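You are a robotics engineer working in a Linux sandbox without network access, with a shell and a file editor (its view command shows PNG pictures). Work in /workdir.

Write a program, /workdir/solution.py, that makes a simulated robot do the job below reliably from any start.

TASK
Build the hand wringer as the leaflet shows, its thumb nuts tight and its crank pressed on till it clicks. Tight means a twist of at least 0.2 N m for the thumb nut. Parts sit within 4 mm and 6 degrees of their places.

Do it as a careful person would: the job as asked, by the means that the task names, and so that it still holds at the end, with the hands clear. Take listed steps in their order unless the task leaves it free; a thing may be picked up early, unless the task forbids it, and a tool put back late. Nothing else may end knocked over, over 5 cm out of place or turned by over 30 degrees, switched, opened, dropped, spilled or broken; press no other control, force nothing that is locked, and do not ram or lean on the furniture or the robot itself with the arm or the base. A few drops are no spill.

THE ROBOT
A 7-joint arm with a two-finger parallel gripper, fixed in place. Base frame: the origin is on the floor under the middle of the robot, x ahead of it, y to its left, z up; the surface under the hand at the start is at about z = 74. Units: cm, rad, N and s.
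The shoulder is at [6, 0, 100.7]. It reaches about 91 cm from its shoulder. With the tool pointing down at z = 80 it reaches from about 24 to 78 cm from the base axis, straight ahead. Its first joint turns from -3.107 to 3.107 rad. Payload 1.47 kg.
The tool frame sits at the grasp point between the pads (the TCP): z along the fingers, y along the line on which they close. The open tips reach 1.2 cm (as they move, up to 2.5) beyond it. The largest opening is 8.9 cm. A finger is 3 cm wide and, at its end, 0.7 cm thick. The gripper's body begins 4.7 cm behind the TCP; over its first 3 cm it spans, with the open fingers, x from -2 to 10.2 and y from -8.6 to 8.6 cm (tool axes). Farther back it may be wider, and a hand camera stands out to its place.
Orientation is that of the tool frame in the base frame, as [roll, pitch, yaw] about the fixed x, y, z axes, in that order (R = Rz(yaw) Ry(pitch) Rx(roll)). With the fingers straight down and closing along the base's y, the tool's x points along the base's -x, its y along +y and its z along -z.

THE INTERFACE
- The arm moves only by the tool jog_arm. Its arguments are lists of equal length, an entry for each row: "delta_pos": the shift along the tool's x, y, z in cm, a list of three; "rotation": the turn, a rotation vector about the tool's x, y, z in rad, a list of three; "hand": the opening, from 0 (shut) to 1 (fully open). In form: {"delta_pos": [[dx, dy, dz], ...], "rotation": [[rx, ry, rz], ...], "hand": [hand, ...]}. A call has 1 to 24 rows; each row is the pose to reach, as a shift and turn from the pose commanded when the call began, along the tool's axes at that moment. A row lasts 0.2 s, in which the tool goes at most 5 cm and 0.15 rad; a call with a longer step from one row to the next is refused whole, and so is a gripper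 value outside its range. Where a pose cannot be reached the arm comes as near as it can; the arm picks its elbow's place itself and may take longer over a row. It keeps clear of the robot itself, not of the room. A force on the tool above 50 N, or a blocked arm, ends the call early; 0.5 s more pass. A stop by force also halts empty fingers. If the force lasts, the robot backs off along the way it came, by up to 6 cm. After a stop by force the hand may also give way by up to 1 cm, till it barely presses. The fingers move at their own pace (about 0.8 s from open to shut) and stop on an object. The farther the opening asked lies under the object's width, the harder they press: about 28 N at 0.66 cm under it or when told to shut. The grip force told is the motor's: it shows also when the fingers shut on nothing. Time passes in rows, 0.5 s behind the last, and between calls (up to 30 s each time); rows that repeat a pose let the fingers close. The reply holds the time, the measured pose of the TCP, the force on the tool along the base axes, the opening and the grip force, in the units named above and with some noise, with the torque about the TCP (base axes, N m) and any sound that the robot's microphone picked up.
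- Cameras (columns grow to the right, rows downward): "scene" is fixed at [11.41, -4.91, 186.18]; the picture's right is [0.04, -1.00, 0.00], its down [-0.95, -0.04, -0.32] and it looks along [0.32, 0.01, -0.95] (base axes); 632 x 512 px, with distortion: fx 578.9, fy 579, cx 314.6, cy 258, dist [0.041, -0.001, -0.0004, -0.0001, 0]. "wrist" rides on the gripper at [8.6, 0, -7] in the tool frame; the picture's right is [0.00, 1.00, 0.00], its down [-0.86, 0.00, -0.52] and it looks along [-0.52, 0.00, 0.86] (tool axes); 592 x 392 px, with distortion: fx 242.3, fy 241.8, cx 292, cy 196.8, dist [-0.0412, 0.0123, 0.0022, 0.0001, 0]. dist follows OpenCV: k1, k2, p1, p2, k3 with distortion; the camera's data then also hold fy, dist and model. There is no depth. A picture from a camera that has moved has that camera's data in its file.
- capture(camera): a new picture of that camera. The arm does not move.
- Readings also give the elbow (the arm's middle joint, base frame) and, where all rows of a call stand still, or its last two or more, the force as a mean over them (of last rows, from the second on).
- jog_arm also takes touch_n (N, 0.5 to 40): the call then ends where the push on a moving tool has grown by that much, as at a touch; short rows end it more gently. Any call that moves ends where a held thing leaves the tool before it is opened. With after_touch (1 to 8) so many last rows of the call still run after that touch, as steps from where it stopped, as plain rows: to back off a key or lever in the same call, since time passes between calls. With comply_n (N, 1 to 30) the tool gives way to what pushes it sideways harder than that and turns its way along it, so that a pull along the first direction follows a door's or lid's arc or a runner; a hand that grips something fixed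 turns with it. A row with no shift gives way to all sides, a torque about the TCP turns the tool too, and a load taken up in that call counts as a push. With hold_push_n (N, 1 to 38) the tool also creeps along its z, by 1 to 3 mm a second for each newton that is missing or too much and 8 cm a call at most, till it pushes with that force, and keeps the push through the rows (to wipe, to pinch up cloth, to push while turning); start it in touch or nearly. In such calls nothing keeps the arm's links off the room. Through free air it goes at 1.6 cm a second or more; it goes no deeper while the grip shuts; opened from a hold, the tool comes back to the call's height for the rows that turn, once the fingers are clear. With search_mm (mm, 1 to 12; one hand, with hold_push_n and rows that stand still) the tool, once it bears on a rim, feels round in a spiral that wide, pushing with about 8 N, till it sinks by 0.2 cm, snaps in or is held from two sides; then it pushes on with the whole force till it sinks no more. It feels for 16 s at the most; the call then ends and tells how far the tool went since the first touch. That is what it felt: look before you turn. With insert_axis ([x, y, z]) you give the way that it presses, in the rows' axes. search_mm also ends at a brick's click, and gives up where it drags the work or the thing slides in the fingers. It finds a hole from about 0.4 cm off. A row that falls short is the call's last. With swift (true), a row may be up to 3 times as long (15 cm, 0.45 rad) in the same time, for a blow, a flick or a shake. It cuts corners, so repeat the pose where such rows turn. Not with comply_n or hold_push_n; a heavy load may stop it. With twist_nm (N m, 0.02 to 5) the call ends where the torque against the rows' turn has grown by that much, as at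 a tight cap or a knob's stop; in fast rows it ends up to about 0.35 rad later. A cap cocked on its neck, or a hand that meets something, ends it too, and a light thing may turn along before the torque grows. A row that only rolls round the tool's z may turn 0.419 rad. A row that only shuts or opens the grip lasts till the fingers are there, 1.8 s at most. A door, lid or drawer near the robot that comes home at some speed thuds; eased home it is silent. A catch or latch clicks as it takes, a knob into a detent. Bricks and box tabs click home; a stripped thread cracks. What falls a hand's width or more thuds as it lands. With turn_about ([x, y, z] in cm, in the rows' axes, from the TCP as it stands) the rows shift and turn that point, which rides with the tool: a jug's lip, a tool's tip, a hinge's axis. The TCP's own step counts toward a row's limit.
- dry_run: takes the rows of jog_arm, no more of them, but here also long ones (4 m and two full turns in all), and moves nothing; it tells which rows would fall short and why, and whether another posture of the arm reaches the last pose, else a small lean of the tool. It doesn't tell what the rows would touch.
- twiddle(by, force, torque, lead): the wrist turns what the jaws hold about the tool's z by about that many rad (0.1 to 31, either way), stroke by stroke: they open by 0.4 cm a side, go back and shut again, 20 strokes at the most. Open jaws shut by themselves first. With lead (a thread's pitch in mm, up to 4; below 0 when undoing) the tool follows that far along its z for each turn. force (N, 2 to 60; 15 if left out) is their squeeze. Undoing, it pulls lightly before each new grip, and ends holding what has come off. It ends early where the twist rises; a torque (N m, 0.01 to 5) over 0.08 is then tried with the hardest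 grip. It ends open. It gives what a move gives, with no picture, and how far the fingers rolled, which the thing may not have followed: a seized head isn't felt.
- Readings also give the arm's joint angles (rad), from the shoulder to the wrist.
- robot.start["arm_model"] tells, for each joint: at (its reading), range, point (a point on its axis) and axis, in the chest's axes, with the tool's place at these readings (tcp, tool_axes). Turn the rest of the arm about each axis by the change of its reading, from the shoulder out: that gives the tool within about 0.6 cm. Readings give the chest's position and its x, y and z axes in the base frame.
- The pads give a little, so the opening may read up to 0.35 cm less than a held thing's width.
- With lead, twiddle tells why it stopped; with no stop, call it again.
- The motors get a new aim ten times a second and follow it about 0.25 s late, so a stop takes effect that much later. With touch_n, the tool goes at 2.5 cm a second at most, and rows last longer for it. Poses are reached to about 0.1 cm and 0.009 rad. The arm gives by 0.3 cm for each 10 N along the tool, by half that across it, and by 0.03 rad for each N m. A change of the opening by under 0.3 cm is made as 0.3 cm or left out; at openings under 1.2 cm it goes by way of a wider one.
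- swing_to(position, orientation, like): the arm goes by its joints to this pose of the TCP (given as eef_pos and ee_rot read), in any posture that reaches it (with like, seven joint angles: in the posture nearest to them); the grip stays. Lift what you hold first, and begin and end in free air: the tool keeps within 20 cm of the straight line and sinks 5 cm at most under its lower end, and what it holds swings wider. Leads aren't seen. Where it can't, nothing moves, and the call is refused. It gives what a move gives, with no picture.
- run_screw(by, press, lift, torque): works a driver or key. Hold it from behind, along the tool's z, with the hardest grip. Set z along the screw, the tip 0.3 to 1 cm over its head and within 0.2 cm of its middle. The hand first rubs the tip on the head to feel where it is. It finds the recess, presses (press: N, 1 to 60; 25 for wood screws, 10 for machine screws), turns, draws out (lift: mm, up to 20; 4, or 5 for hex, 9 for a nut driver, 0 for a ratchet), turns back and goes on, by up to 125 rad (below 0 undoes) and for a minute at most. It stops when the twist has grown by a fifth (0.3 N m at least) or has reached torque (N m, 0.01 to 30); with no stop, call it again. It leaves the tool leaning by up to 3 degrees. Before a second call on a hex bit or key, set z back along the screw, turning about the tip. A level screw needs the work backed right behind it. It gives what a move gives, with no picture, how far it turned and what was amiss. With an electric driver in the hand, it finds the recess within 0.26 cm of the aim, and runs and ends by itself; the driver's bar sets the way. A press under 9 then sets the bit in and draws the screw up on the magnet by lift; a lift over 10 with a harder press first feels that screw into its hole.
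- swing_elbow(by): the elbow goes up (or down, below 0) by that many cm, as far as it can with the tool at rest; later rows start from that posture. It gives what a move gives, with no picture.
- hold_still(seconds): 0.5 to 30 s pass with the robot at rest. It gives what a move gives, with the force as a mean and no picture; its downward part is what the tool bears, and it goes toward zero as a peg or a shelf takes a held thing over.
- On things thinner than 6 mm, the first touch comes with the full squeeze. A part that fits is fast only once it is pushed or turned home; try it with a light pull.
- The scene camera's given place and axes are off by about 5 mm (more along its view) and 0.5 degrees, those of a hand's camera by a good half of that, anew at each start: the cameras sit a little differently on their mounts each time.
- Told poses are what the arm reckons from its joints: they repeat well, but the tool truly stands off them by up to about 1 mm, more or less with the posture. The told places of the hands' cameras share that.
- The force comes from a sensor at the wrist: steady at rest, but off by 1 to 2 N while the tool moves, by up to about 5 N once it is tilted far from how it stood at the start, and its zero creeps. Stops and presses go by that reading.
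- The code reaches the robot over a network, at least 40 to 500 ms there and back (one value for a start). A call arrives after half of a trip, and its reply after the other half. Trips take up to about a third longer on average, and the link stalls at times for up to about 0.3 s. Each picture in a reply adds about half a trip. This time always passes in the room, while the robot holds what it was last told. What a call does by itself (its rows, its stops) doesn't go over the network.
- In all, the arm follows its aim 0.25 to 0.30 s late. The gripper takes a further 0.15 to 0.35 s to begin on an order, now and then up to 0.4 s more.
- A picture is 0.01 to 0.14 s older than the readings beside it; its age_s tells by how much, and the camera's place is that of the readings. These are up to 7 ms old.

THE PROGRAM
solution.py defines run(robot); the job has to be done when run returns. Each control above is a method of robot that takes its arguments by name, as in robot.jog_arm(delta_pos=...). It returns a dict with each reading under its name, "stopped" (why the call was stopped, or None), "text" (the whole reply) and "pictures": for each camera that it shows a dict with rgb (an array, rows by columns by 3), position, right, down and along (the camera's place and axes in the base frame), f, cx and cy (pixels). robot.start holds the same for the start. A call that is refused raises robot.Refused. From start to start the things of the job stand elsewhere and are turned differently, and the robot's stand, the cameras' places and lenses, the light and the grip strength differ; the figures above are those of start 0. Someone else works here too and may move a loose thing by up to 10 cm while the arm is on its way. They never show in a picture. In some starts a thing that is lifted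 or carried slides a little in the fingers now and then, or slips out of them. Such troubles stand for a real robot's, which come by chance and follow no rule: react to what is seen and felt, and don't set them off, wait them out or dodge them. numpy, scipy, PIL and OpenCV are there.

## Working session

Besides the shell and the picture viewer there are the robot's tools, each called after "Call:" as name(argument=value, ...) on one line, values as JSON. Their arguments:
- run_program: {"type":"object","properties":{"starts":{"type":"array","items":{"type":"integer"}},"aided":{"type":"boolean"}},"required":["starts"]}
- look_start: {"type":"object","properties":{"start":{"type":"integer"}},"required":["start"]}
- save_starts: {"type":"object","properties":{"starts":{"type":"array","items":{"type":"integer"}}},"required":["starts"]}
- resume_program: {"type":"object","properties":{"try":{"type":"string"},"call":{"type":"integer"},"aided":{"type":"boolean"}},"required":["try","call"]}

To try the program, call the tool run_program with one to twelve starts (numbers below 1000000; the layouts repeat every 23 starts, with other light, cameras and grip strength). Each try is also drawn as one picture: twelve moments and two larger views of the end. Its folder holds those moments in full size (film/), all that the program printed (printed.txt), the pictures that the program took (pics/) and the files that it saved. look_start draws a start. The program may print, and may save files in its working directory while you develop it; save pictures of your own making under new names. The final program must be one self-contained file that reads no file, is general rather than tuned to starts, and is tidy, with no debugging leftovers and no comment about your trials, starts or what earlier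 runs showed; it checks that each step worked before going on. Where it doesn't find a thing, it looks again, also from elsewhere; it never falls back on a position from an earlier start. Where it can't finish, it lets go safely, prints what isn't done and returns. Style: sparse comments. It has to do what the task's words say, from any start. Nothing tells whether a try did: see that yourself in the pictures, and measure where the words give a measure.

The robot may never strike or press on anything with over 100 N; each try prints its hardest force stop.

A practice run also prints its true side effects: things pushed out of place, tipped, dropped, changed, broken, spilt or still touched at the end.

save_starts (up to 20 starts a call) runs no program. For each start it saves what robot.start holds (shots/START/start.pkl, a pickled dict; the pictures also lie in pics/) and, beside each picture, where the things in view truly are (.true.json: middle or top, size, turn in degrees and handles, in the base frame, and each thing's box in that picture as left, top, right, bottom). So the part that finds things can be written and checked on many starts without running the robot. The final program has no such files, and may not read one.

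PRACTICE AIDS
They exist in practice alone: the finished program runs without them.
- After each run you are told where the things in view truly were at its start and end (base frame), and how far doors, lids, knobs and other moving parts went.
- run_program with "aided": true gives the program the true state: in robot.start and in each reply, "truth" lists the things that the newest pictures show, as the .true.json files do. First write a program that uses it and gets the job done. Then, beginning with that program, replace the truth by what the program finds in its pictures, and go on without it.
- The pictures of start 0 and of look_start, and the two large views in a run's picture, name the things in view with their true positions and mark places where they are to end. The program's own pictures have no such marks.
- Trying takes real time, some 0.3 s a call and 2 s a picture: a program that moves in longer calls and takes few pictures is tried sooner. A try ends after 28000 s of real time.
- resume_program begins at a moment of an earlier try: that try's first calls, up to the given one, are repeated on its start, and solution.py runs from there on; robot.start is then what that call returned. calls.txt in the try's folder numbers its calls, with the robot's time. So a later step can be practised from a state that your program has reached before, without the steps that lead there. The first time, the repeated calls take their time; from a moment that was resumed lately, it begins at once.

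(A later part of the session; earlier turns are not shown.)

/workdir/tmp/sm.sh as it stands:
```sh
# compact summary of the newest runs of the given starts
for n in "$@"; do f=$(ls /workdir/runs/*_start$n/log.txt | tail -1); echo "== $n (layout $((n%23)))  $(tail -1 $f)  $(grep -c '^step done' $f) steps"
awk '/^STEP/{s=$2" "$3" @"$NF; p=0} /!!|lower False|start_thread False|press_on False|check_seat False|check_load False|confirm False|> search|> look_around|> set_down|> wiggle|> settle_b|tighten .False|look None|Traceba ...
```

Call:
run_program(starts=[920000,920001,920002,920003,920005,920006,920007,920008,920009,920010,460004,460011])

```text
start 920000: the program ran to its end; ended at 1870 s after 712 calls; force stops 0; side effects: none; picture: runs/047_start920000/film.png
truly, at the start (base frame, cm): wringer bed middle [47.5, -1.4, 82.5], turned 135.0 degrees; drip pan middle [46.8, 34.7, 75.7], turned 1.0 degrees; pedestal block middle [35.0, -28.8, 77.4], turned -2.0 degrees; wooden block middle [40.5, -28.8, 76.9], turned -2.0 degrees; pressure block middle [46.0, -28.8, 76.7], turned -2.0 degrees; pedestal block middle [35.0, -41.2, 77.4], turned 2.0 degrees; wooden block middle [40.5, -41.2, 76.9], turned 2.0 degrees; pressure block middle [46.0, -41.2, 76.7], turned 2.0 degrees; drive roller middle [47.3, 21.1, 76.9], turned -89.0 degrees; idle roller middle [47.0, 28.1, 76.9], turned -89.0 degrees; wringer bridge middle [46.6, 42.7, 76.2], turned 1.0 degrees; pressure spring middle [30.7, -19.9, 75.2], turned 59.0 degrees; pressure spring middle [52.8, -38.4, 76.1], turned -160.0 degrees; pressure spring middle [51.2, -34.6, 76.1], turned 170.0 degrees; pressure spring middle [52.1, -51.3, 75.2], turned -67.0 degrees; thumb nut middle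 [49.6, -19.6, 74.8], turned -103.0 degrees
truly, at the end (base frame, cm): wringer bed middle [47.5, -1.4, 82.5], turned 135.0 degrees; drip pan middle [47.6, -1.4, 76.9], turned -45.0 degrees; pedestal block middle [39.5, 6.8, 78.6], turned 135.0 degrees; wooden block middle [39.4, 6.9, 83.1], turned 134.0 degrees; pressure block middle [55.6, -9.6, 87.0], turned -45.0 degrees; pedestal block middle [55.5, -9.6, 78.6], turned 134.0 degrees; wooden block middle [55.6, -9.7, 83.1], turned 134.0 degrees; pressure block middle [39.4, 6.9, 87.0], turned 134.0 degrees; drive roller middle [48.6, -2.5, 81.1], turned -136.0 degrees; idle roller middle [47.5, -1.4, 85.2], turned -136.0 degrees; wringer bridge middle [47.5, -1.5, 90.7], turned -45.0 degrees; pressure spring middle [57.6, -7.5, 88.2], turned 150.0 degrees; pressure spring middle [53.4, -11.7, 88.2], turned 79.0 degrees; pressure spring middle [41.6, 8.9, 88.2], turned 105.0 degrees; pressure spring middle [37.2, 4.7, 88.2], turned 76.0 degrees; thumb nut middle [57.7, -7.5, 91.0], turned -78.0 degrees

start 920001: the program ran to its end; ended at 1870 s after 668 calls; force stops 0; side effects: none; picture: runs/047_start920001/film.png
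truly, at the start (base frame, cm): wringer bed middle [29.7, 38.8, 82.5], turned 122.0 degrees; drip pan middle [9.6, 70.7, 75.7], turned 42.0 degrees; pedestal block middle [45.1, 18.5, 77.4], turned 43.0 degrees; wooden block middle [49.0, 22.4, 76.9], turned 43.0 degrees; pressure block middle [76.6, 17.6, 76.3], turned -167.0 degrees; pedestal block middle [53.9, 9.8, 77.4], turned 47.0 degrees; wooden block middle [57.8, 13.7, 76.9], turned 47.0 degrees; pressure block middle [61.7, 17.5, 76.7], turned 47.0 degrees; drive roller middle [18.9, 60.7, 76.9], turned -48.0 degrees; idle roller middle [14.1, 65.8, 76.9], turned -48.0 degrees; wringer bridge middle [4.3, 76.6, 76.2], turned 42.0 degrees; pressure spring middle [53.9, 40.0, 75.2], turned 125.0 degrees; pressure spring middle [57.1, 23.5, 76.1], turned -168.0 degrees; pressure spring middle [74.5, 27.9, 76.1], turned 86.0 degrees; pressure spring middle [72.8, 25.1, 76.1], turned -142.0 degrees; thumb nut middle [58.5, 35.9, 75.7], turned -45.0 degrees
truly, at the end (base frame, cm): wringer bed middle [29.7, 38.8, 82.5], turned 122.0 degrees; drip pan middle [29.7, 38.8, 76.9], turned 122.0 degrees; pedestal block middle [35.9, 29.1, 78.6], turned -59.0 degrees; wooden block middle [23.6, 48.6, 83.1], turned -58.0 degrees; pressure block middle [23.5, 48.6, 87.0], turned -58.0 degrees; pedestal block middle [23.6, 48.6, 78.6], turned 122.0 degrees; wooden block middle [35.9, 29.0, 83.1], turned 122.0 degrees; pressure block middle [35.9, 29.1, 87.0], turned 122.0 degrees; drive roller middle [28.9, 40.1, 81.1], turned 32.0 degrees; idle roller middle [29.7, 38.9, 85.2], turned 32.0 degrees; wringer bridge middle [29.7, 38.9, 90.7], turned -58.0 degrees; pressure spring middle [21.0, 47.0, 88.2], turned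 -162.0 degrees; pressure spring middle [33.4, 27.6, 88.2], turned -105.0 degrees; pressure spring middle [38.4, 30.7, 88.2], turned 121.0 degrees; pressure spring middle [26.2, 50.2, 88.2], turned -157.0 degrees; thumb nut middle [33.3, 27.5, 91.0], turned -7.0 degrees

start 920002: the program ran to its end; ended at 1874 s after 656 calls; force stops 0; side effects: none; picture: runs/047_start920002/film.png
truly, at the start (base frame, cm): wringer bed middle [38.9, 41.1, 82.5], turned -37.0 degrees; drip pan middle [9.0, 63.9, 75.7], turned 47.0 degrees; pedestal block middle [49.2, 15.3, 77.4], turned -161.0 degrees; wooden block middle [77.8, 10.6, 75.1], turned 137.0 degrees; pressure block middle [52.9, 19.2, 76.7], turned 43.0 degrees; pedestal block middle [53.9, 2.7, 77.4], turned 47.0 degrees; wooden block middle [57.8, 6.6, 76.9], turned 47.0 degrees; pressure block middle [61.7, 10.5, 76.7], turned 47.0 degrees; drive roller middle [19.1, 54.7, 76.9], turned -43.0 degrees; idle roller middle [13.9, 59.4, 76.9], turned -43.0 degrees; wringer bridge middle [3.2, 69.3, 76.2], turned 47.0 degrees; pressure spring middle [46.5, 24.5, 74.7], turned -116.0 degrees; pressure spring middle [65.9, 12.9, 76.1], turned 55.0 degrees; pressure spring middle [59.3, 16.8, 76.1], turned -130.0 degrees; pressure spring middle [62.2, -2.5, 75.2], turned 144.0 degrees; thumb nut middle [58.5, 28.9, 75.7], turned -45.0 degrees
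truly, at the end (base frame, cm): wringer bed middle [38.9, 41.1, 82.5], turned -37.0 degrees; drip pan middle [38.9, 41.2, 76.9], turned -37.0 degrees; pedestal block middle [29.7, 48.1, 78.6], turned 143.0 degrees; wooden block middle [29.7, 48.1, 83.1], turned -37.0 degrees; pressure block middle [48.2, 34.2, 87.0], turned 143.0 degrees; pedestal block middle [48.1, 34.2, 78.6], turned 144.0 degrees; wooden block middle [48.2, 34.2, 83.1], turned 143.0 degrees; pressure block middle [29.7, 48.1, 87.0], turned 143.0 degrees; drive roller middle [40.1, 40.2, 81.1], turned -127.0 degrees; idle roller middle [38.9, 41.1, 85.2], turned -127.0 degrees; wringer bridge middle [38.9, 41.2, 90.7], turned -37.0 degrees; pressure spring middle [27.8, 45.6, 88.2], turned 21.0 degrees; pressure spring middle [31.5, 50.4, 88.2], turned 109.0 degrees; pressure spring middle [49.9, 36.6, 88.2], turned -140.0 degrees; pressure spring middle [46.2, 31.7, 88.2], turned 99.0 degrees; thumb nut middle [27.9, 45.6, 91.0], turned -29.0 degrees

start 920003: the program ran to its end; ended at 1825 s after 685 calls; force stops 0; side effects: none; picture: runs/047_start920003/film.png
truly, at the start (base frame, cm): wringer bed middle [48.2, 8.2, 82.5], turned -95.0 degrees; drip pan middle [47.0, 42.8, 75.7], turned -1.0 degrees; pedestal block middle [35.0, -18.8, 77.4], turned -2.0 degrees; wooden block middle [40.5, -18.8, 76.9], turned -2.0 degrees; pressure block middle [46.0, -18.8, 76.7], turned -2.0 degrees; pedestal block middle [33.6, -32.8, 77.4], turned 177.0 degrees; wooden block middle [40.5, -31.2, 76.9], turned 2.0 degrees; pressure block middle [46.0, -31.2, 76.7], turned 2.0 degrees; drive roller middle [46.9, 29.2, 76.9], turned -91.0 degrees; idle roller middle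 [46.9, 36.2, 76.9], turned -91.0 degrees; wringer bridge middle [47.1, 50.8, 76.2], turned -1.0 degrees; pressure spring middle [54.9, -15.4, 76.1], turned -61.0 degrees; pressure spring middle [49.6, -23.8, 76.1], turned 141.0 degrees; pressure spring middle [53.2, -31.6, 76.1], turned 109.0 degrees; pressure spring middle [39.9, -40.9, 75.2], turned 163.0 degrees; thumb nut middle [46.1, -11.1, 75.0], turned -151.0 degrees
truly, at the end (base frame, cm): wringer bed middle [48.3, 8.3, 82.5], turned -95.0 degrees; drip pan middle [48.3, 8.2, 76.9], turned 85.0 degrees; pedestal block middle [49.3, 19.8, 78.6], turned 85.0 degrees; wooden block middle [47.2, -3.3, 83.1], turned 85.0 degrees; pressure block middle [47.2, -3.3, 87.0], turned -95.0 degrees; pedestal block middle [47.2, -3.2, 78.6], turned -94.0 degrees; wooden block middle [49.4, 19.8, 83.1], turned 85.0 degrees; pressure block middle [49.4, 19.8, 87.0], turned 84.0 degrees; drive roller middle [48.4, 9.8, 81.1], turned -5.0 degrees; idle roller middle [48.2, 8.2, 85.2], turned -5.0 degrees; wringer bridge middle [48.3, 8.3, 90.7], turned 85.0 degrees; pressure spring middle [50.2, -3.5, 88.2], turned -38.0 degrees; pressure spring middle [44.3, -3.0, 88.2], turned 39.0 degrees; pressure spring middle [52.2, 19.5, 88.2], turned 89.0 degrees; pressure spring middle [46.4, 20.0, 88.2], turned 178.0 degrees; thumb nut middle [46.3, 20.0, 91.0], turned -87.0 degrees

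start 920005: the program ran to its end; ended at 2003 s after 637 calls; force stops 0; side effects: none; picture: runs/047_start920005/film.png
truly, at the start (base frame, cm): wringer bed middle [36.5, 33.2, 82.5], turned -51.0 degrees; drip pan middle [15.6, 64.1, 75.7], turned 44.0 degrees; pedestal block middle [52.4, 8.3, 77.4], turned 153.0 degrees; wooden block middle [68.5, -2.9, 76.5], turned 103.0 degrees; pressure block middle [61.4, 19.0, 76.7], turned -145.0 degrees; pedestal block middle [61.0, 2.7, 77.4], turned 47.0 degrees; wooden block middle [64.8, 6.6, 76.9], turned 47.0 degrees; pressure block middle [68.7, 10.5, 76.7], turned 47.0 degrees; drive roller middle [25.1, 54.4, 76.9], turned -46.0 degrees; idle roller middle [20.2, 59.4, 76.9], turned -46.0 degrees; wringer bridge middle [10.1, 69.9, 76.2], turned 44.0 degrees; pressure spring middle [56.3, 0.7, 75.2], turned 172.0 degrees; pressure spring middle [80.4, 20.2, 76.1], turned 145.0 degrees; pressure spring middle [70.8, 17.9, 76.1], turned 93.0 degrees; pressure spring middle [74.2, 12.8, 76.1], turned -45.0 degrees; thumb nut middle [63.3, 27.8, 75.7], turned 66.0 degrees
truly, at the end (base frame, cm): wringer bed middle [36.5, 33.2, 82.5], turned -51.0 degrees; drip pan middle [36.6, 33.2, 76.9], turned 129.0 degrees; pedestal block middle [29.2, 42.0, 78.6], turned 129.0 degrees; wooden block middle [43.9, 24.2, 83.1], turned 129.0 degrees; pressure block middle [43.9, 24.2, 87.0], turned -51.0 degrees; pedestal block middle [43.8, 24.3, 78.6], turned 130.0 degrees; wooden block middle [29.2, 42.1, 83.1], turned 129.0 degrees; pressure block middle [29.2, 42.1, 87.0], turned 129.0 degrees; drive roller middle [35.5, 34.4, 81.1], turned 39.0 degrees; idle roller middle [36.5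, 33.2, 85.2], turned -141.0 degrees; wringer bridge middle [36.5, 33.2, 90.7], turned 129.0 degrees; pressure spring middle [26.9, 40.2, 88.2], turned 172.0 degrees; pressure spring middle [46.2, 26.2, 88.2], turned 178.0 degrees; pressure spring middle [31.6, 44.0, 88.2], turned 89.0 degrees; pressure spring middle [41.5, 22.4, 88.2], turned 39.0 degrees; thumb nut middle [31.6, 43.9, 91.0], turned 70.0 degrees

start 920006: the program ran to its end; ended at 1904 s after 659 calls; force stops 0; side effects: none; picture: runs/047_start920006/film.png
truly, at the start (base frame, cm): wringer bed middle [43.3, 36.6, 82.5], turned -143.0 degrees; drip pan middle [18.7, 64.7, 75.7], turned 45.0 degrees; pedestal block middle [74.8, 4.5, 76.5], turned 141.0 degrees; wooden block middle [52.6, 8.2, 76.9], turned -32.0 degrees; pressure block middle [60.0, 19.2, 76.7], turned 43.0 degrees; pedestal block middle [61.0, 2.7, 77.4], turned 47.0 degrees; wooden block middle [63.9, 8.9, 76.9], turned 44.0 degrees; pressure block middle [68.7, 10.5, 76.7], turned 47.0 degrees; drive roller middle [28.5, 55.2, 76.9], turned -45.0 degrees; idle roller middle [23.4, 60.0, 76.9], turned -45.0 degrees; wringer bridge middle [13.1, 70.4, 76.2], turned 45.0 degrees; pressure spring middle [54.1, 26.5, 75.2], turned 170.0 degrees; pressure spring middle [67.0, 18.8, 76.1], turned -79.0 degrees; pressure spring middle [70.1, 16.9, 76.1], turned -45.0 degrees; pressure spring middle [77.1, 12.5, 76.1], turned -79.0 degrees; thumb nut middle [62.6, 29.0, 75.7], turned -169.0 degrees
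truly, at the end (base frame, cm): wringer bed middle [43.3, 36.6, 82.5], turned -143.0 degrees; drip pan middle [43.3, 36.7, 76.9], turned 37.0 degrees; pedestal block middle [52.5, 43.5, 78.6], turned -143.0 degrees; wooden block middle [52.6, 43.5, 83.1], turned 37.0 degrees; pressure block middle [52.6, 43.5, 87.0], turned -143.0 degrees; pedestal block middle [34.1, 29.7, 78.6], turned -143.0 degrees; wooden block middle [34.0, 29.7, 83.1], turned -143.0 degrees; pressure block middle [34.0, 29.7, 87.0], turned -143.0 degrees; drive roller middle [42.1, 35.7, 81.1], turned 127.0 degrees; idle roller middle [43.3, 36.6, 85.2], turned -53.0 degrees; wringer bridge middle [43.3, 36.6, 90.7], turned 37.0 degrees; pressure spring middle [32.2, 32.1, 88.2], turned -79.0 degrees; pressure spring middle [54.3, 41.1, 88.2], turned -58.0 degrees; pressure spring middle [35.9, 27.3, 88.2], turned -24.0 degrees; pressure spring middle [50.8, 45.9, 88.2], turned -118.0 degrees; thumb nut middle [35.8, 27.3, 91.0], turned 175.0 degrees

start 920007: the program ran to its end; ended at 587 s after 288 calls; force stops 0; side effects: none; picture: runs/047_start920007/film.png
truly, at the start (base frame, cm): wringer bed middle [34.1, 46.0, 82.5], turned 126.0 degrees; drip pan middle [15.2, 75.3, 75.7], turned 45.0 degrees; pedestal block middle [48.6, 22.1, 77.4], turned 43.0 degrees; wooden block middle [52.5, 26.0, 76.9], turned 43.0 degrees; pressure block middle [69.1, 10.8, 76.3], turned 51.0 degrees; pedestal block middle [57.4, 13.3, 77.4], turned 47.0 degrees; wooden block middle [61.3, 17.2, 76.9], turned 47.0 degrees; pressure block middle [65.2, 21.1, 76.7], turned 47.0 degrees; drive roller middle [24.9, 65.8, 76.9], turned -45.0 degrees; idle roller middle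 [19.9, 70.6, 76.9], turned -45.0 degrees; wringer bridge middle [9.5, 81.0, 76.2], turned 45.0 degrees; pressure spring middle [54.3, 10.5, 75.2], turned -57.0 degrees; pressure spring middle [62.4, 31.6, 76.1], turned -45.0 degrees; pressure spring middle [65.8, 25.7, 76.1], turned 117.0 degrees; pressure spring middle [77.9, 27.2, 76.1], turned -111.0 degrees; thumb nut middle [42.6, 27.7, 74.8], turned -122.0 degrees
truly, at the end (base frame, cm): wringer bed middle [34.1, 46.0, 82.5], turned 126.0 degrees; drip pan middle [34.2, 46.0, 76.9], turned 126.0 degrees; pedestal block middle [27.3, 55.3, 78.6], turned -54.0 degrees; wooden block middle [41.0, 36.7, 83.1], turned -54.0 degrees; pressure block middle [69.1, 10.8, 76.3], turned 51.0 degrees; pedestal block middle [40.9, 36.7, 78.6], turned 126.0 degrees; wooden block middle [61.3, 17.2, 76.9], turned 47.0 degrees; pressure block middle [65.2, 21.1, 76.7], turned 47.0 degrees; drive roller middle [33.2, 47.3, 81.1], turned 36.0 degrees; idle roller middle [19.9, 70.6, 76.9], turned -45.0 degrees; wringer bridge middle [9.5, 81.0, 76.2], turned 45.0 degrees; pressure spring middle [54.3, 10.5, 75.2], turned -57.0 degrees; pressure spring middle [62.4, 31.6, 76.1], turned -45.0 degrees; pressure spring middle [65.8, 25.7, 76.1], turned 117.0 degrees; pressure spring middle [77.9, 27.2, 76.1], turned -111.0 degrees; thumb nut middle [42.6, 27.7, 74.8], turned -122.0 degrees
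Not done (the wooden block is nowhere to be seen): wooden block, idle roller, pressure block, pressure block, spring, spring, spring, spring, bridge, thumb nut, thumb nut, thumb nut, thumb nut, crank

start 920008: the program ran to its end; ended at 2636 s after 982 calls; force stops 0; side effects: none; picture: runs/047_start920008/film.png
truly, at the start (base frame, cm): wringer bed middle [48.1, 8.7, 82.5], turned -158.0 degrees; drip pan middle [47.5, 42.5, 75.7], turned 0.0 degrees; pedestal block middle [33.1, -20.0, 77.4], turned 85.0 degrees; wooden block middle [40.5, -18.8, 76.9], turned -2.0 degrees; pressure block middle [52.6, -42.0, 75.8], turned 63.0 degrees; pedestal block middle [35.0, -31.2, 77.4], turned 2.0 degrees; wooden block middle [40.5, -31.2, 76.9], turned 2.0 degrees; pressure block middle [46.0, -31.2, 76.7], turned 2.0 degrees; drive roller middle [47.7, 28.9, 76.9], turned -90.0 degrees; idle roller middle [47.5, 35.9, 76.9], turned -90.0 degrees; wringer bridge middle [47.4, 50.5, 76.2], turned 0.0 degrees; pressure spring middle [51.8, -10.3, 74.7], turned 90.0 degrees; pressure spring middle [50.3, -32.5, 76.1], turned 64.0 degrees; pressure spring middle [44.7, -23.2, 76.1], turned -35.0 degrees; pressure spring middle [41.7, -37.8, 76.1], turned -129.0 degrees; thumb nut middle [35.8, -9.9, 75.3], turned 177.0 degrees
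truly, at the end (base frame, cm): wringer bed middle [48.1, 8.7, 82.5], turned -158.0 degrees; drip pan middle [48.1, 8.8, 76.9], turned 22.0 degrees; pedestal block middle [37.3, 4.4, 78.6], turned -158.0 degrees; wooden block middle [58.8, 13.2, 83.1], turned -158.0 degrees; pressure block middle [58.8, 13.2, 87.0], turned -158.0 degrees; pedestal block middle [58.7, 13.1, 78.6], turned -158.0 degrees; wooden block middle [37.3, 4.4, 83.1], turned -158.0 degrees; pressure block middle [37.3, 4.4, 87.0], turned -158.0 degrees; drive roller middle [46.6, 8.2, 81.1], turned 112.0 degrees; idle roller middle [48.1, 8.8, 85.2], turned -68.0 degrees; wringer bridge middle [48.1, 8.8, 90.7], turned 22.0 degrees; pressure spring middle [57.6, 15.8, 88.2], turned 94.0 degrees; pressure spring middle [36.4, 7.2, 88.2], turned 25.0 degrees; pressure spring middle [59.9, 10.3, 88.2], turned 0.0 degrees; pressure spring middle [38.6, 1.6, 88.2], turned 172.0 degrees; thumb nut middle [36.3, 7.2, 91.0], turned 172.0 degrees

start 920009: the program ran to its end; ended at 1743 s after 597 calls; force stops 0; side effects: none; picture: runs/047_start920009/film.png
truly, at the start (base frame, cm): wringer bed middle [49.0, 12.0, 82.5], turned 158.0 degrees; drip pan middle [49.0, 47.5, 75.7], turned 0.0 degrees; pedestal block middle [35.0, -13.8, 77.4], turned -2.0 degrees; wooden block middle [38.6, -36.9, 76.5], turned 1.0 degrees; pressure block middle [46.0, -13.8, 76.7], turned -2.0 degrees; pedestal block middle [35.0, -26.2, 77.4], turned 2.0 degrees; wooden block middle [40.5, -26.2, 76.9], turned 2.0 degrees; pressure block middle [46.0, -26.2, 76.7], turned 2.0 degrees; drive roller middle [49.2, 33.9, 76.9], turned -90.0 degrees; idle roller middle [49.0, 40.9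, 76.9], turned -90.0 degrees; wringer bridge middle [49.0, 55.5, 76.2], turned 0.0 degrees; pressure spring middle [30.0, -25.5, 75.2], turned 157.0 degrees; pressure spring middle [51.9, -19.3, 76.1], turned -125.0 degrees; pressure spring middle [49.7, -26.0, 76.1], turned 2.0 degrees; pressure spring middle [53.3, -32.9, 76.1], turned -103.0 degrees; thumb nut middle [52.4, -7.6, 75.7], turned -140.0 degrees
truly, at the end (base frame, cm): wringer bed middle [49.0, 12.0, 82.5], turned 158.0 degrees; drip pan middle [49.1, 12.1, 76.9], turned -22.0 degrees; pedestal block middle [38.4, 16.4, 78.6], turned 157.0 degrees; wooden block middle [38.4, 16.4, 83.1], turned 158.0 degrees; pressure block middle [59.7, 7.7, 87.0], turned -22.0 degrees; pedestal block middle [59.8, 7.7, 78.6], turned 158.0 degrees; wooden block middle [59.8, 7.7, 83.1], turned 158.0 degrees; pressure block middle [38.3, 16.4, 87.0], turned 158.0 degrees; drive roller middle [47.6, 12.6, 81.1], turned 68.0 degrees; idle roller middle [49.0, 12.1, 85.2], turned -112.0 degrees; wringer bridge middle [49.0, 12.1, 90.7], turned -22.0 degrees; pressure spring middle [39.5, 19.1, 88.2], turned 30.0 degrees; pressure spring middle [58.6, 4.9, 88.2], turned -143.0 degrees; pressure spring middle [37.3, 13.6, 88.2], turned 160.0 degrees; pressure spring middle [60.8, 10.5, 88.2], turned -81.0 degrees; thumb nut middle [39.5, 19.1, 91.0], turned 159.0 degrees

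start 920010: the program ran to its end; ended at 1848 s after 623 calls; force stops 0; side effects: none; picture: runs/047_start920010/film.png
truly, at the start (base frame, cm): wringer bed middle [29.0, 31.9, 82.5], turned -34.0 degrees; drip pan middle [8.4, 63.2, 75.7], turned 45.0 degrees; pedestal block middle [45.1, 11.5, 77.4], turned 43.0 degrees; wooden block middle [49.0, 15.3, 76.9], turned 43.0 degrees; pressure block middle [52.9, 19.2, 76.7], turned 43.0 degrees; pedestal block middle [53.9, 2.7, 77.4], turned 47.0 degrees; wooden block middle [57.8, 6.6, 76.9], turned 47.0 degrees; pressure block middle [61.7, 10.5, 76.7], turned 47.0 degrees; drive roller middle [18.1, 53.7, 76.9], turned -45.0 degrees; idle roller middle [13.1, 58.5, 76.9], turned -45.0 degrees; wringer bridge middle [2.8, 68.9, 76.2], turned 45.0 degrees; pressure spring middle [50.2, -0.6, 75.2], turned 170.0 degrees; pressure spring middle [73.5, 19.7, 76.1], turned -37.0 degrees; pressure spring middle [70.1, 17.1, 76.1], turned 168.0 degrees; pressure spring middle [63.4, -0.7, 75.2], turned -57.0 degrees; thumb nut middle [54.4, 27.9, 75.7], turned -44.0 degrees
truly, at the end (base frame, cm): wringer bed middle [29.0, 31.9, 82.5], turned -34.0 degrees; drip pan middle [29.1, 32.0, 76.9], turned 146.0 degrees; pedestal block middle [38.5, 25.5, 78.6], turned 147.0 degrees; wooden block middle [19.5, 38.5, 83.1], turned 146.0 degrees; pressure block middle [19.5, 38.5, 87.0], turned 146.0 degrees; pedestal block middle [19.6, 38.4, 78.6], turned 145.0 degrees; wooden block middle [38.6, 25.4, 83.1], turned 146.0 degrees; pressure block middle [38.6, 25.4, 87.0], turned 146.0 degrees; drive roller middle [27.8, 32.9, 81.1], turned 56.0 degrees; idle roller middle [29.0,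 31.9, 85.2], turned -124.0 degrees; wringer bridge middle [29.0, 32.0, 90.7], turned 146.0 degrees; pressure spring middle [21.2, 40.9, 88.2], turned -8.0 degrees; pressure spring middle [40.3, 28.0, 88.2], turned -68.0 degrees; pressure spring middle [17.9, 36.0, 88.2], turned -106.0 degrees; pressure spring middle [36.9, 23.0, 88.2], turned -137.0 degrees; thumb nut middle [36.8, 23.0, 91.0], turned -104.0 degrees

start 460004: the program ran to its end; ended at 1839 s after 618 calls; force stops 0; side effects: none; picture: runs/047_start460004/film.png
truly, at the start (base frame, cm): wringer bed middle [26.9, 44.4, 82.5], turned 48.0 degrees; drip pan middle [4.6, 71.8, 75.7], turned 45.0 degrees; pedestal block middle [38.0, 18.5, 77.4], turned 43.0 degrees; wooden block middle [41.9, 22.4, 76.9], turned 43.0 degrees; pressure block middle [71.1, 19.4, 76.3], turned 28.0 degrees; pedestal block middle [46.8, 9.8, 77.4], turned 47.0 degrees; wooden block middle [50.7, 13.7, 76.9], turned 47.0 degrees; pressure block middle [54.6, 17.5, 76.7], turned 47.0 degrees; drive roller middle [14.3, 62.3, 76.9], turned -45.0 degrees; idle roller middle [9.2, 67.1, 76.9], turned -45.0 degrees; wringer bridge middle [-1.1, 77.4, 76.2], turned 45.0 degrees; pressure spring middle [30.7, 19.5, 75.2], turned -144.0 degrees; pressure spring middle [65.4, 28.2, 76.1], turned -40.0 degrees; pressure spring middle [48.2, 25.2, 76.1], turned -178.0 degrees; pressure spring middle [65.0, 18.5, 76.1], turned -179.0 degrees; thumb nut middle [48.8, 36.8, 75.7], turned 46.0 degrees
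truly, at the end (base frame, cm): wringer bed middle [26.9, 44.4, 82.5], turned 48.0 degrees; drip pan middle [26.8, 44.4, 76.9], turned 48.0 degrees; pedestal block middle [34.6, 52.9, 78.6], turned -131.0 degrees; wooden block middle [19.1, 35.8, 83.1], turned 48.0 degrees; pressure block middle [19.1, 35.8, 87.0], turned -132.0 degrees; pedestal block middle [19.2, 35.8, 78.6], turned -132.0 degrees; wooden block middle [34.6, 53.0, 83.1], turned -132.0 degrees; pressure block middle [34.6, 53.0, 87.0], turned -132.0 degrees; drive roller middle [25.7, 43.1, 81.1], turned 138.0 degrees; idle roller middle [26.8, 44.4, 85.2], turned -42.0 degrees; wringer bridge middle [26.8, 44.5, 90.7], turned 48.0 degrees; pressure spring middle [32.3, 54.9, 88.2], turned 130.0 degrees; pressure spring middle [21.3, 33.9, 88.2], turned 52.0 degrees; pressure spring middle [16.9, 37.9, 88.2], turned -86.0 degrees; pressure spring middle [36.8, 50.9, 88.2], turned -132.0 degrees; thumb nut middle [21.4, 33.8, 91.0], turned 7.0 degrees

start 460011: the program ran to its end; ended at 1999 s after 744 calls; force stops 0; side effects: none; picture: runs/047_start460011/film.png
truly, at the start (base frame, cm): wringer bed middle [41.7, 7.1, 82.5], turned 0.0 degrees; drip pan middle [48.0, 51.9, 75.7], turned 1.0 degrees; pedestal block middle [35.0, -8.8, 77.4], turned -2.0 degrees; wooden block middle [40.5, -8.8, 76.9], turned -2.0 degrees; pressure block middle [39.3, -31.3, 75.8], turned -87.0 degrees; pedestal block middle [33.8, -20.8, 77.4], turned -110.0 degrees; wooden block middle [40.5, -21.2, 76.9], turned 2.0 degrees; pressure block middle [46.0, -21.2, 76.7], turned 2.0 degrees; drive roller middle [48.5, 38.3, 76.9], turned -89.0 degrees; idle roller middle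 [48.2, 45.3, 76.9], turned -89.0 degrees; wringer bridge middle [47.9, 59.9, 76.2], turned 1.0 degrees; pressure spring middle [46.0, -3.7, 76.1], turned 116.0 degrees; pressure spring middle [51.0, -21.4, 76.1], turned -158.0 degrees; pressure spring middle [47.1, -14.2, 76.1], turned 168.0 degrees; pressure spring middle [57.1, -32.0, 75.2], turned 5.0 degrees; thumb nut middle [55.4, -4.0, 75.7], turned -134.0 degrees
truly, at the end (base frame, cm): wringer bed middle [41.7, 7.1, 82.5], turned 0.0 degrees; drip pan middle [41.7, 7.2, 76.9], turned 0.0 degrees; pedestal block middle [53.3, 7.2, 78.6], turned 180.0 degrees; wooden block middle [53.3, 7.1, 83.1], turned 180.0 degrees; pressure block middle [30.1, 7.3, 87.0], turned 180.0 degrees; pedestal block middle [30.2, 7.3, 78.6], turned 0.0 degrees; wooden block middle [30.2, 7.3, 83.1], turned 0.0 degrees; pressure block middle [53.3, 7.1, 87.0], turned 180.0 degrees; drive roller middle [43.3, 7.3, 81.1], turned -90.0 degrees; idle roller middle [41.8, 7.2, 85.2], turned -90.0 degrees; wringer bridge middle [41.7, 7.2, 90.7], turned 0.0 degrees; pressure spring middle [53.2, 4.1, 88.2], turned -169.0 degrees; pressure spring middle [53.2, 10.0, 88.2], turned 172.0 degrees; pressure spring middle [30.2, 10.3, 88.2], turned -74.0 degrees; pressure spring middle [30.2, 4.3, 88.2], turned 75.0 degrees; thumb nut middle [53.2, 4.1, 91.0], turned -115.0 degrees
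```

```bash
cd /workdir && bash tmp/sm.sh 920007 | head -60; grep -n "STEP" runs/047_start920007/log.txt
```

```text
== 920007 (layout 7)  END real 973 cpu 211 rss 243  5 steps
 wooden block @140
    > search wooden block
 wooden block @182
    > search wooden block
    > search wooden block
    > search wooden block
    > search wooden block
    > search wooden block
    > search wooden block
    > search wooden block
    > search wooden block
    > search wooden block
    !! search Failure the wooden block is nowhere to be seen
44:STEP drip pan [0.  0.  2.1] call 21
104:STEP pedestal block [-11.5   0.    2.1] call 58
145:STEP pedestal block [11.5  0.   2.1] call 84
185:STEP drive roller [0.  0.  7.1] call 109
237:STEP wooden block [-11.5   0.    7.1] call 140
296:STEP wooden block [11.5  0.   7.1] call 182
```

```bash
cd /workdir && bash tmp/sm.sh 920000 920001 920002 920003 920005 920006 920008 920009 920010 460004 460011 | cut -c1-130 | head -190
```

```text
== 920000 (layout 0)  END real 3647 cpu 185 rss 249  19 steps
 pressure block @204
    check_seat False seen True s0.43 d[-0.03 0.07 1.46] a[-0.8 -0.44 -0.32] 
 pressure block @256
    confirm False seen True s0.00 d[-0.02 -0. 0. ] a[ 0. -0.01 0.42] 
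    !! pick Trouble the pressure block has been moved
    look None
 spring [-11.5 @345
    !! mount Lost the spring slipped out of the fingers
    > look_around spring
    !! pick Lost the spring slipped out of the fingers
    > look_around spring
== 920001 (layout 1)  END real 3728 cpu 177 rss 233  19 steps
 spring [-11.5 @281
    > wiggle
 thumb nut @418
    start_thread False left [ 0.02 -0.08 1.57]
 thumb nut @533
    start_thread False left [ 0.06 -0.01 1.57]
== 920002 (layout 2)  END real 3864 cpu 162 rss 240  19 steps
 wooden block @136
    > wiggle
 pressure block @213
    > wiggle
 spring [11.5 @309
    confirm False seen True s0.06 d[ 0.03 -0.02 -0. ] a[-0.02 -0.01 0. ] 
    !! pick Trouble the spring has been moved
 spring [-11.5 @345
    look None
 spring [11.5 @375
    > wiggle
 bridge [ @411
    > wiggle
== 920003 (layout 3)  END real 3570 cpu 165 rss 234  19 steps
 wooden block @160
    !! mount Lost the wooden block slipped out of the fingers
    > look_around wooden block
 spring [-11.5 @283
    !! pick Trouble the spring was not gripped
 spring [11.5 @327
    look None
 thumb nut @436
    > set_down
== 920005 (layout 5)  END real 3793 cpu 188 rss 247  19 steps
 pressure block @237
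    > wiggle
 crank [15.1 @561
    > set_down
== 920006 (layout 6)  END real 3659 cpu 191 rss 234  19 steps
 spring [-11.5 @249
    !! pick Trouble the spring was not gripped
 spring [11.5 @343
    look None
 crank [15.1 @586
    > set_down
== 920008 (layout 8)  END real 4569 cpu 238 rss 234  19 steps
 wooden block @132
    .146 jog_a 7 [ 0.03 -0.01 -15. ] t353 [40.47, -31.16, 100.81] F [-0.3, 0.2, 0.2] [-0.04, -0.04, 0.01] w 0.0 thud row 7: the he
    !! mount Lost the wooden block slipped out of the fingers
    > look_around wooden block
    !! mount Lost the wooden block slipped out of the fingers
    > look_around wooden block
 wooden block @199
    !! pick Trouble the wooden block was not gripped
 spring [11.5 @349
    .366 jog_a 8 [ 6.44 -0. -16.81] t818 [41.73, -39.49, 94.22] F [-0.6, -0.2, -0.3] [0.01, -0.09, 0.05] w 0.0 thud row 6: the hel
    !! mount Lost the spring slipped out of the fingers
    > look_around spring
 thumb nut @585
    > set_down
    > set_down
    .648 jog_a 7 [ 0.08 -0. -15. ] t1828 [42.03, -24.05, 98.04] F [-0.1, 0.4, 0.3] [-0.06, -0.04, 0.0] w 0.0 thud row 7: the held 
    !! mount Lost the thumb nut slipped out of the fingers
    > look_around thumb nut
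    start_thread False left [ 0.03 -0.07 1.34]
    start_thread False left [-0.02 -0.01 1.41]
    start_thread False left [-0.04 -0.03 1.35]
    start_thread False left [-0.04 -0.04 1.36]
    start_thread False left [0. 0.03 1.37]
    start_thread False left [-0.06 -0.02 1.41]
    !! mount Trouble the thumb nut does not go on
    > set_down
    > set_down
== 920009 (layout 9)  END real 3458 cpu 148 rss 233  19 steps
== 920010 (layout 10)  END real 3745 cpu 150 rss 234  19 steps
== 460004 (layout 4)  END real 3672 cpu 146 rss 235  19 steps
== 460011 (layout 11)  END real 4053 cpu 176 rss 234  19 steps
 wooden block @157
    > wiggle
 spring [11.5 @337
    confirm False seen True s0.07 d[-0. 0.05 -0.01] a[-0. 0. 0.] 
    !! pick Trouble the spring has been moved
    look None
    look None
 bridge [ @395
    > wiggle
    > wiggle
 thumb nut @475
    start_thread False left [ 0.05 -0.01 1.37]
    start_thread False left [-0.1 -0.13 1.29]
    !! mount Trouble the thumb nut has slid in the fingers
    > set_down
```

```bash
cd /workdir && f=runs/047_start920007/log.txt; sed -n 22,44p $f | cut -c1-150; echo ...; sed -n 237,262p $f | cut -c1-220; echo ...; sed -n 296,312p $f | cut -c1-220
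```

```text
survey mount [-0.03 -0.21  0.33] [ 0.  -0.  -0.1]
   bed [34.11 45.94 82.48] yaw 126.2 tilt 0.0 s0.58 
   parts board [63.01 27.57 74.84] yaw 45.0 tilt 0.3 s0.54 
   roller board [16.66 73.89 74.33] yaw 45.0 tilt 0.0 s0.58 
   leaflet [57.87 69.11 87.1 ] yaw 45.0 tilt 30.0 s0.87 
   drive roller [24.95 65.74 76.91] yaw 45.0 tilt 0.0 s0.69 
   drip pan [15.27 75.25 75.65] yaw 45.3 tilt 0.1 s0.58 
   bridge [ 9.6  80.93 76.16] yaw 45.2 tilt 0.0 s0.77 
   idle roller [19.89 70.55 76.91] yaw 45.0 tilt 0.0 s0.53 
   pedestal block [48.68 22.04 77.38] yaw 42.8 tilt 0.0 s0.56 
   pedestal block [57.45 13.27 77.36] yaw 47.0 tilt 0.0 s0.61 
   pressure block [65.23 21.04 76.65] yaw 47.0 tilt 0.1 s0.66 
   pressure block [69.08 10.8  75.82] yaw 50.3 tilt 0.0 s0.46 
   crank [72.41 36.66 75.97] yaw -44.7 tilt 90.0 s0.56 
   thumb nut [66.24 35.36 75.66] yaw -0.0 tilt 0.0 s0.66 
   thumb nut [70.3  31.25 75.65] yaw -0.0 tilt 0.0 s0.71 
   thumb nut [42.68 27.68 74.77] yaw 0.0 tilt 0.0 s0.44 
   spring [77.97 27.13 76.05] yaw -0.0 tilt 0.0 s0.27 
   thumb nut [75.12 19.92 75.05] yaw 159.7 tilt 26.9 s0.27 
   spring [40.54 18.11 74.72] yaw 134.0 tilt 90.0 s0.31 
   spring [38.6  20.05 74.72] yaw 134.2 tilt 90.0 s0.27 
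   spring [42.42 16.14 74.72] yaw 134.2 tilt 90.0 s0.27  cpu28
STEP drip pan [0.  0.  2.1] call 21
...
STEP wooden block [-11.5   0.    7.1] call 140
 .141 jog_a 3 [0. 0. 0.]  t282 [34.29, 47.74, 98.4] F [0.19, -0.17, -0.07] [0.03, 0.02, 0.0] w 8.88  
 > search wooden block
  .142 swing    t284 [-6.98, 35.65, 96.36] F [0.6, -0.2, -0.3] [0.1, 0.08, 0.03] w 8.88  
  snap #43 cpu0
  .144 jog_a 6 [-1.96 12.98 -1.18]  t286 [6.06, 37.97, 96.39] F [0.3, -0.2, -0.2] [0.09, 0.04, 0.01] w 8.88  
  snap #44 cpu0
  .146 jog_a 6 [-1.96 12.98 -1.18]  t288 [19.0, 35.68, 96.45] F [0.2, -0.2, -0.1] [0.06, 0.03, 0.01] w 8.88  
  snap #45 cpu0
  .148 jog_a 6 [-1.96 12.98 -1.18]  t290 [30.41, 29.02, 96.4] F [0.1, -0.2, 0.0] [0.04, 0.03, 0.0] w 8.88  
  snap #46 cpu0
  .150 jog_a 6 [-1.96 12.98 -1.18]  t292 [38.9, 18.97, 96.44] F [0.1, 0.0, -0.1] [-0.01, 0.03, -0.01] w 8.88  
  snap #47 cpu0
  .152 jog_a 6 [-1.96 12.98 -1.18]  t294 [43.4, 6.64, 96.39] F [0.3, 0.0, 0.1] [-0.03, 0.09, -0.01] w 8.88  
  snap #48 cpu0
  .154 jog_a 6 [-1.96 12.98 -1.18]  t296 [43.36, -6.56, 96.29] F [0.3, 0.1, -0.5] [-0.06, 0.04, -0.02] w 8.88  
  snap #49 cpu0
 search [('wood', [52.4, 25.8, 76.9], np.float64(0.33))] cpu20
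 look at wooden block [52.39 25.77 76.94] yaw 47.4 tilt 0.0 s0.33 
  .156 swing    t319 [52.08, 25.21, 88.77] F [0.1, 0.0, -0.2] [0.02, 0.03, 0.0] w 8.88  
  snap #50 cpu0
  .158 jog_a 2 [ 0.28  0.   -2.99]  t320 [52.12, 25.12, 91.88] F [0.4, 0.1, -0.3] [-0.01, 0.07, 0.0] w 8.88  
  .159 swing    t322 [51.69, 25.97, 91.8] F [0.2, 0.0, 0.0] [-0.01, 0.04, 0.0] w 8.88  
  .160 jog_a 2 [-0.28  0.    2.99]  t324 [51.65, 25.96, 88.82] F [0.6, 0.2, -0.1] [-0.04, 0.1, -0.01] w 8.88  
  snap #51 cpu0
 look wooden block [52.55 25.93 76.97] yaw 43.1 tilt 0.0 s0.52  cpu3
...
STEP wooden block [11.5  0.   7.1] call 182
 .183 jog_a 3 [0. 0. 0.]  t366 [40.95, 36.7, 97.86] F [0.31, 0.06, 0.0] [-0.03, 0.07, 0.01] w 8.88  
 > search wooden block
  .184 swing    t368 [43.38, -6.55, 96.35] F [0.1, -0.1, 0.0] [-0.03, 0.04, 0.0] w 8.88  
  snap #56 cpu0
  .186 jog_a 6 [ -1.96 -12.98  -1.18]  t370 [43.37, 6.65, 96.33] F [0.4, -0.1, 0.0] [-0.02, 0.07, -0.01] w 8.88  
  snap #57 cpu0
  .188 jog_a 6 [ -1.96 -12.98  -1.18]  t373 [38.93, 18.93, 96.34] F [0.4, -0.1, -0.1] [0.01, 0.06, 0.01] w 8.88  
  snap #58 cpu0
  .190 jog_a 6 [ -1.96 -12.98  -1.18]  t375 [30.36, 29.04, 96.42] F [0.3, -0.4, 0.1] [0.06, 0.07, 0.02] w 8.88  
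  snap #59 cpu0
  .192 jog_a 6 [ -1.96 -12.98  -1.18]  t377 [18.98, 35.62, 96.35] F [0.2, 0.0, -0.1] [0.05, 0.04, 0.02] w 8.88  
  snap #60 cpu0
  .194 jog_a 6 [ -1.96 -12.98  -1.18]  t379 [6.01, 37.95, 96.35] F [0.7, -0.1, -0.1] [0.08, 0.09, 0.05] w 8.88  
  snap #61 cpu0
  .196 jog_a 6 [ -1.96 -12.98  -1.18]  t382 [-6.96, 35.64, 96.41] F [0.5, -0.3, -0.1] [0.1, 0.06, 0.02] w 8.88  
  snap #62 cpu0
```

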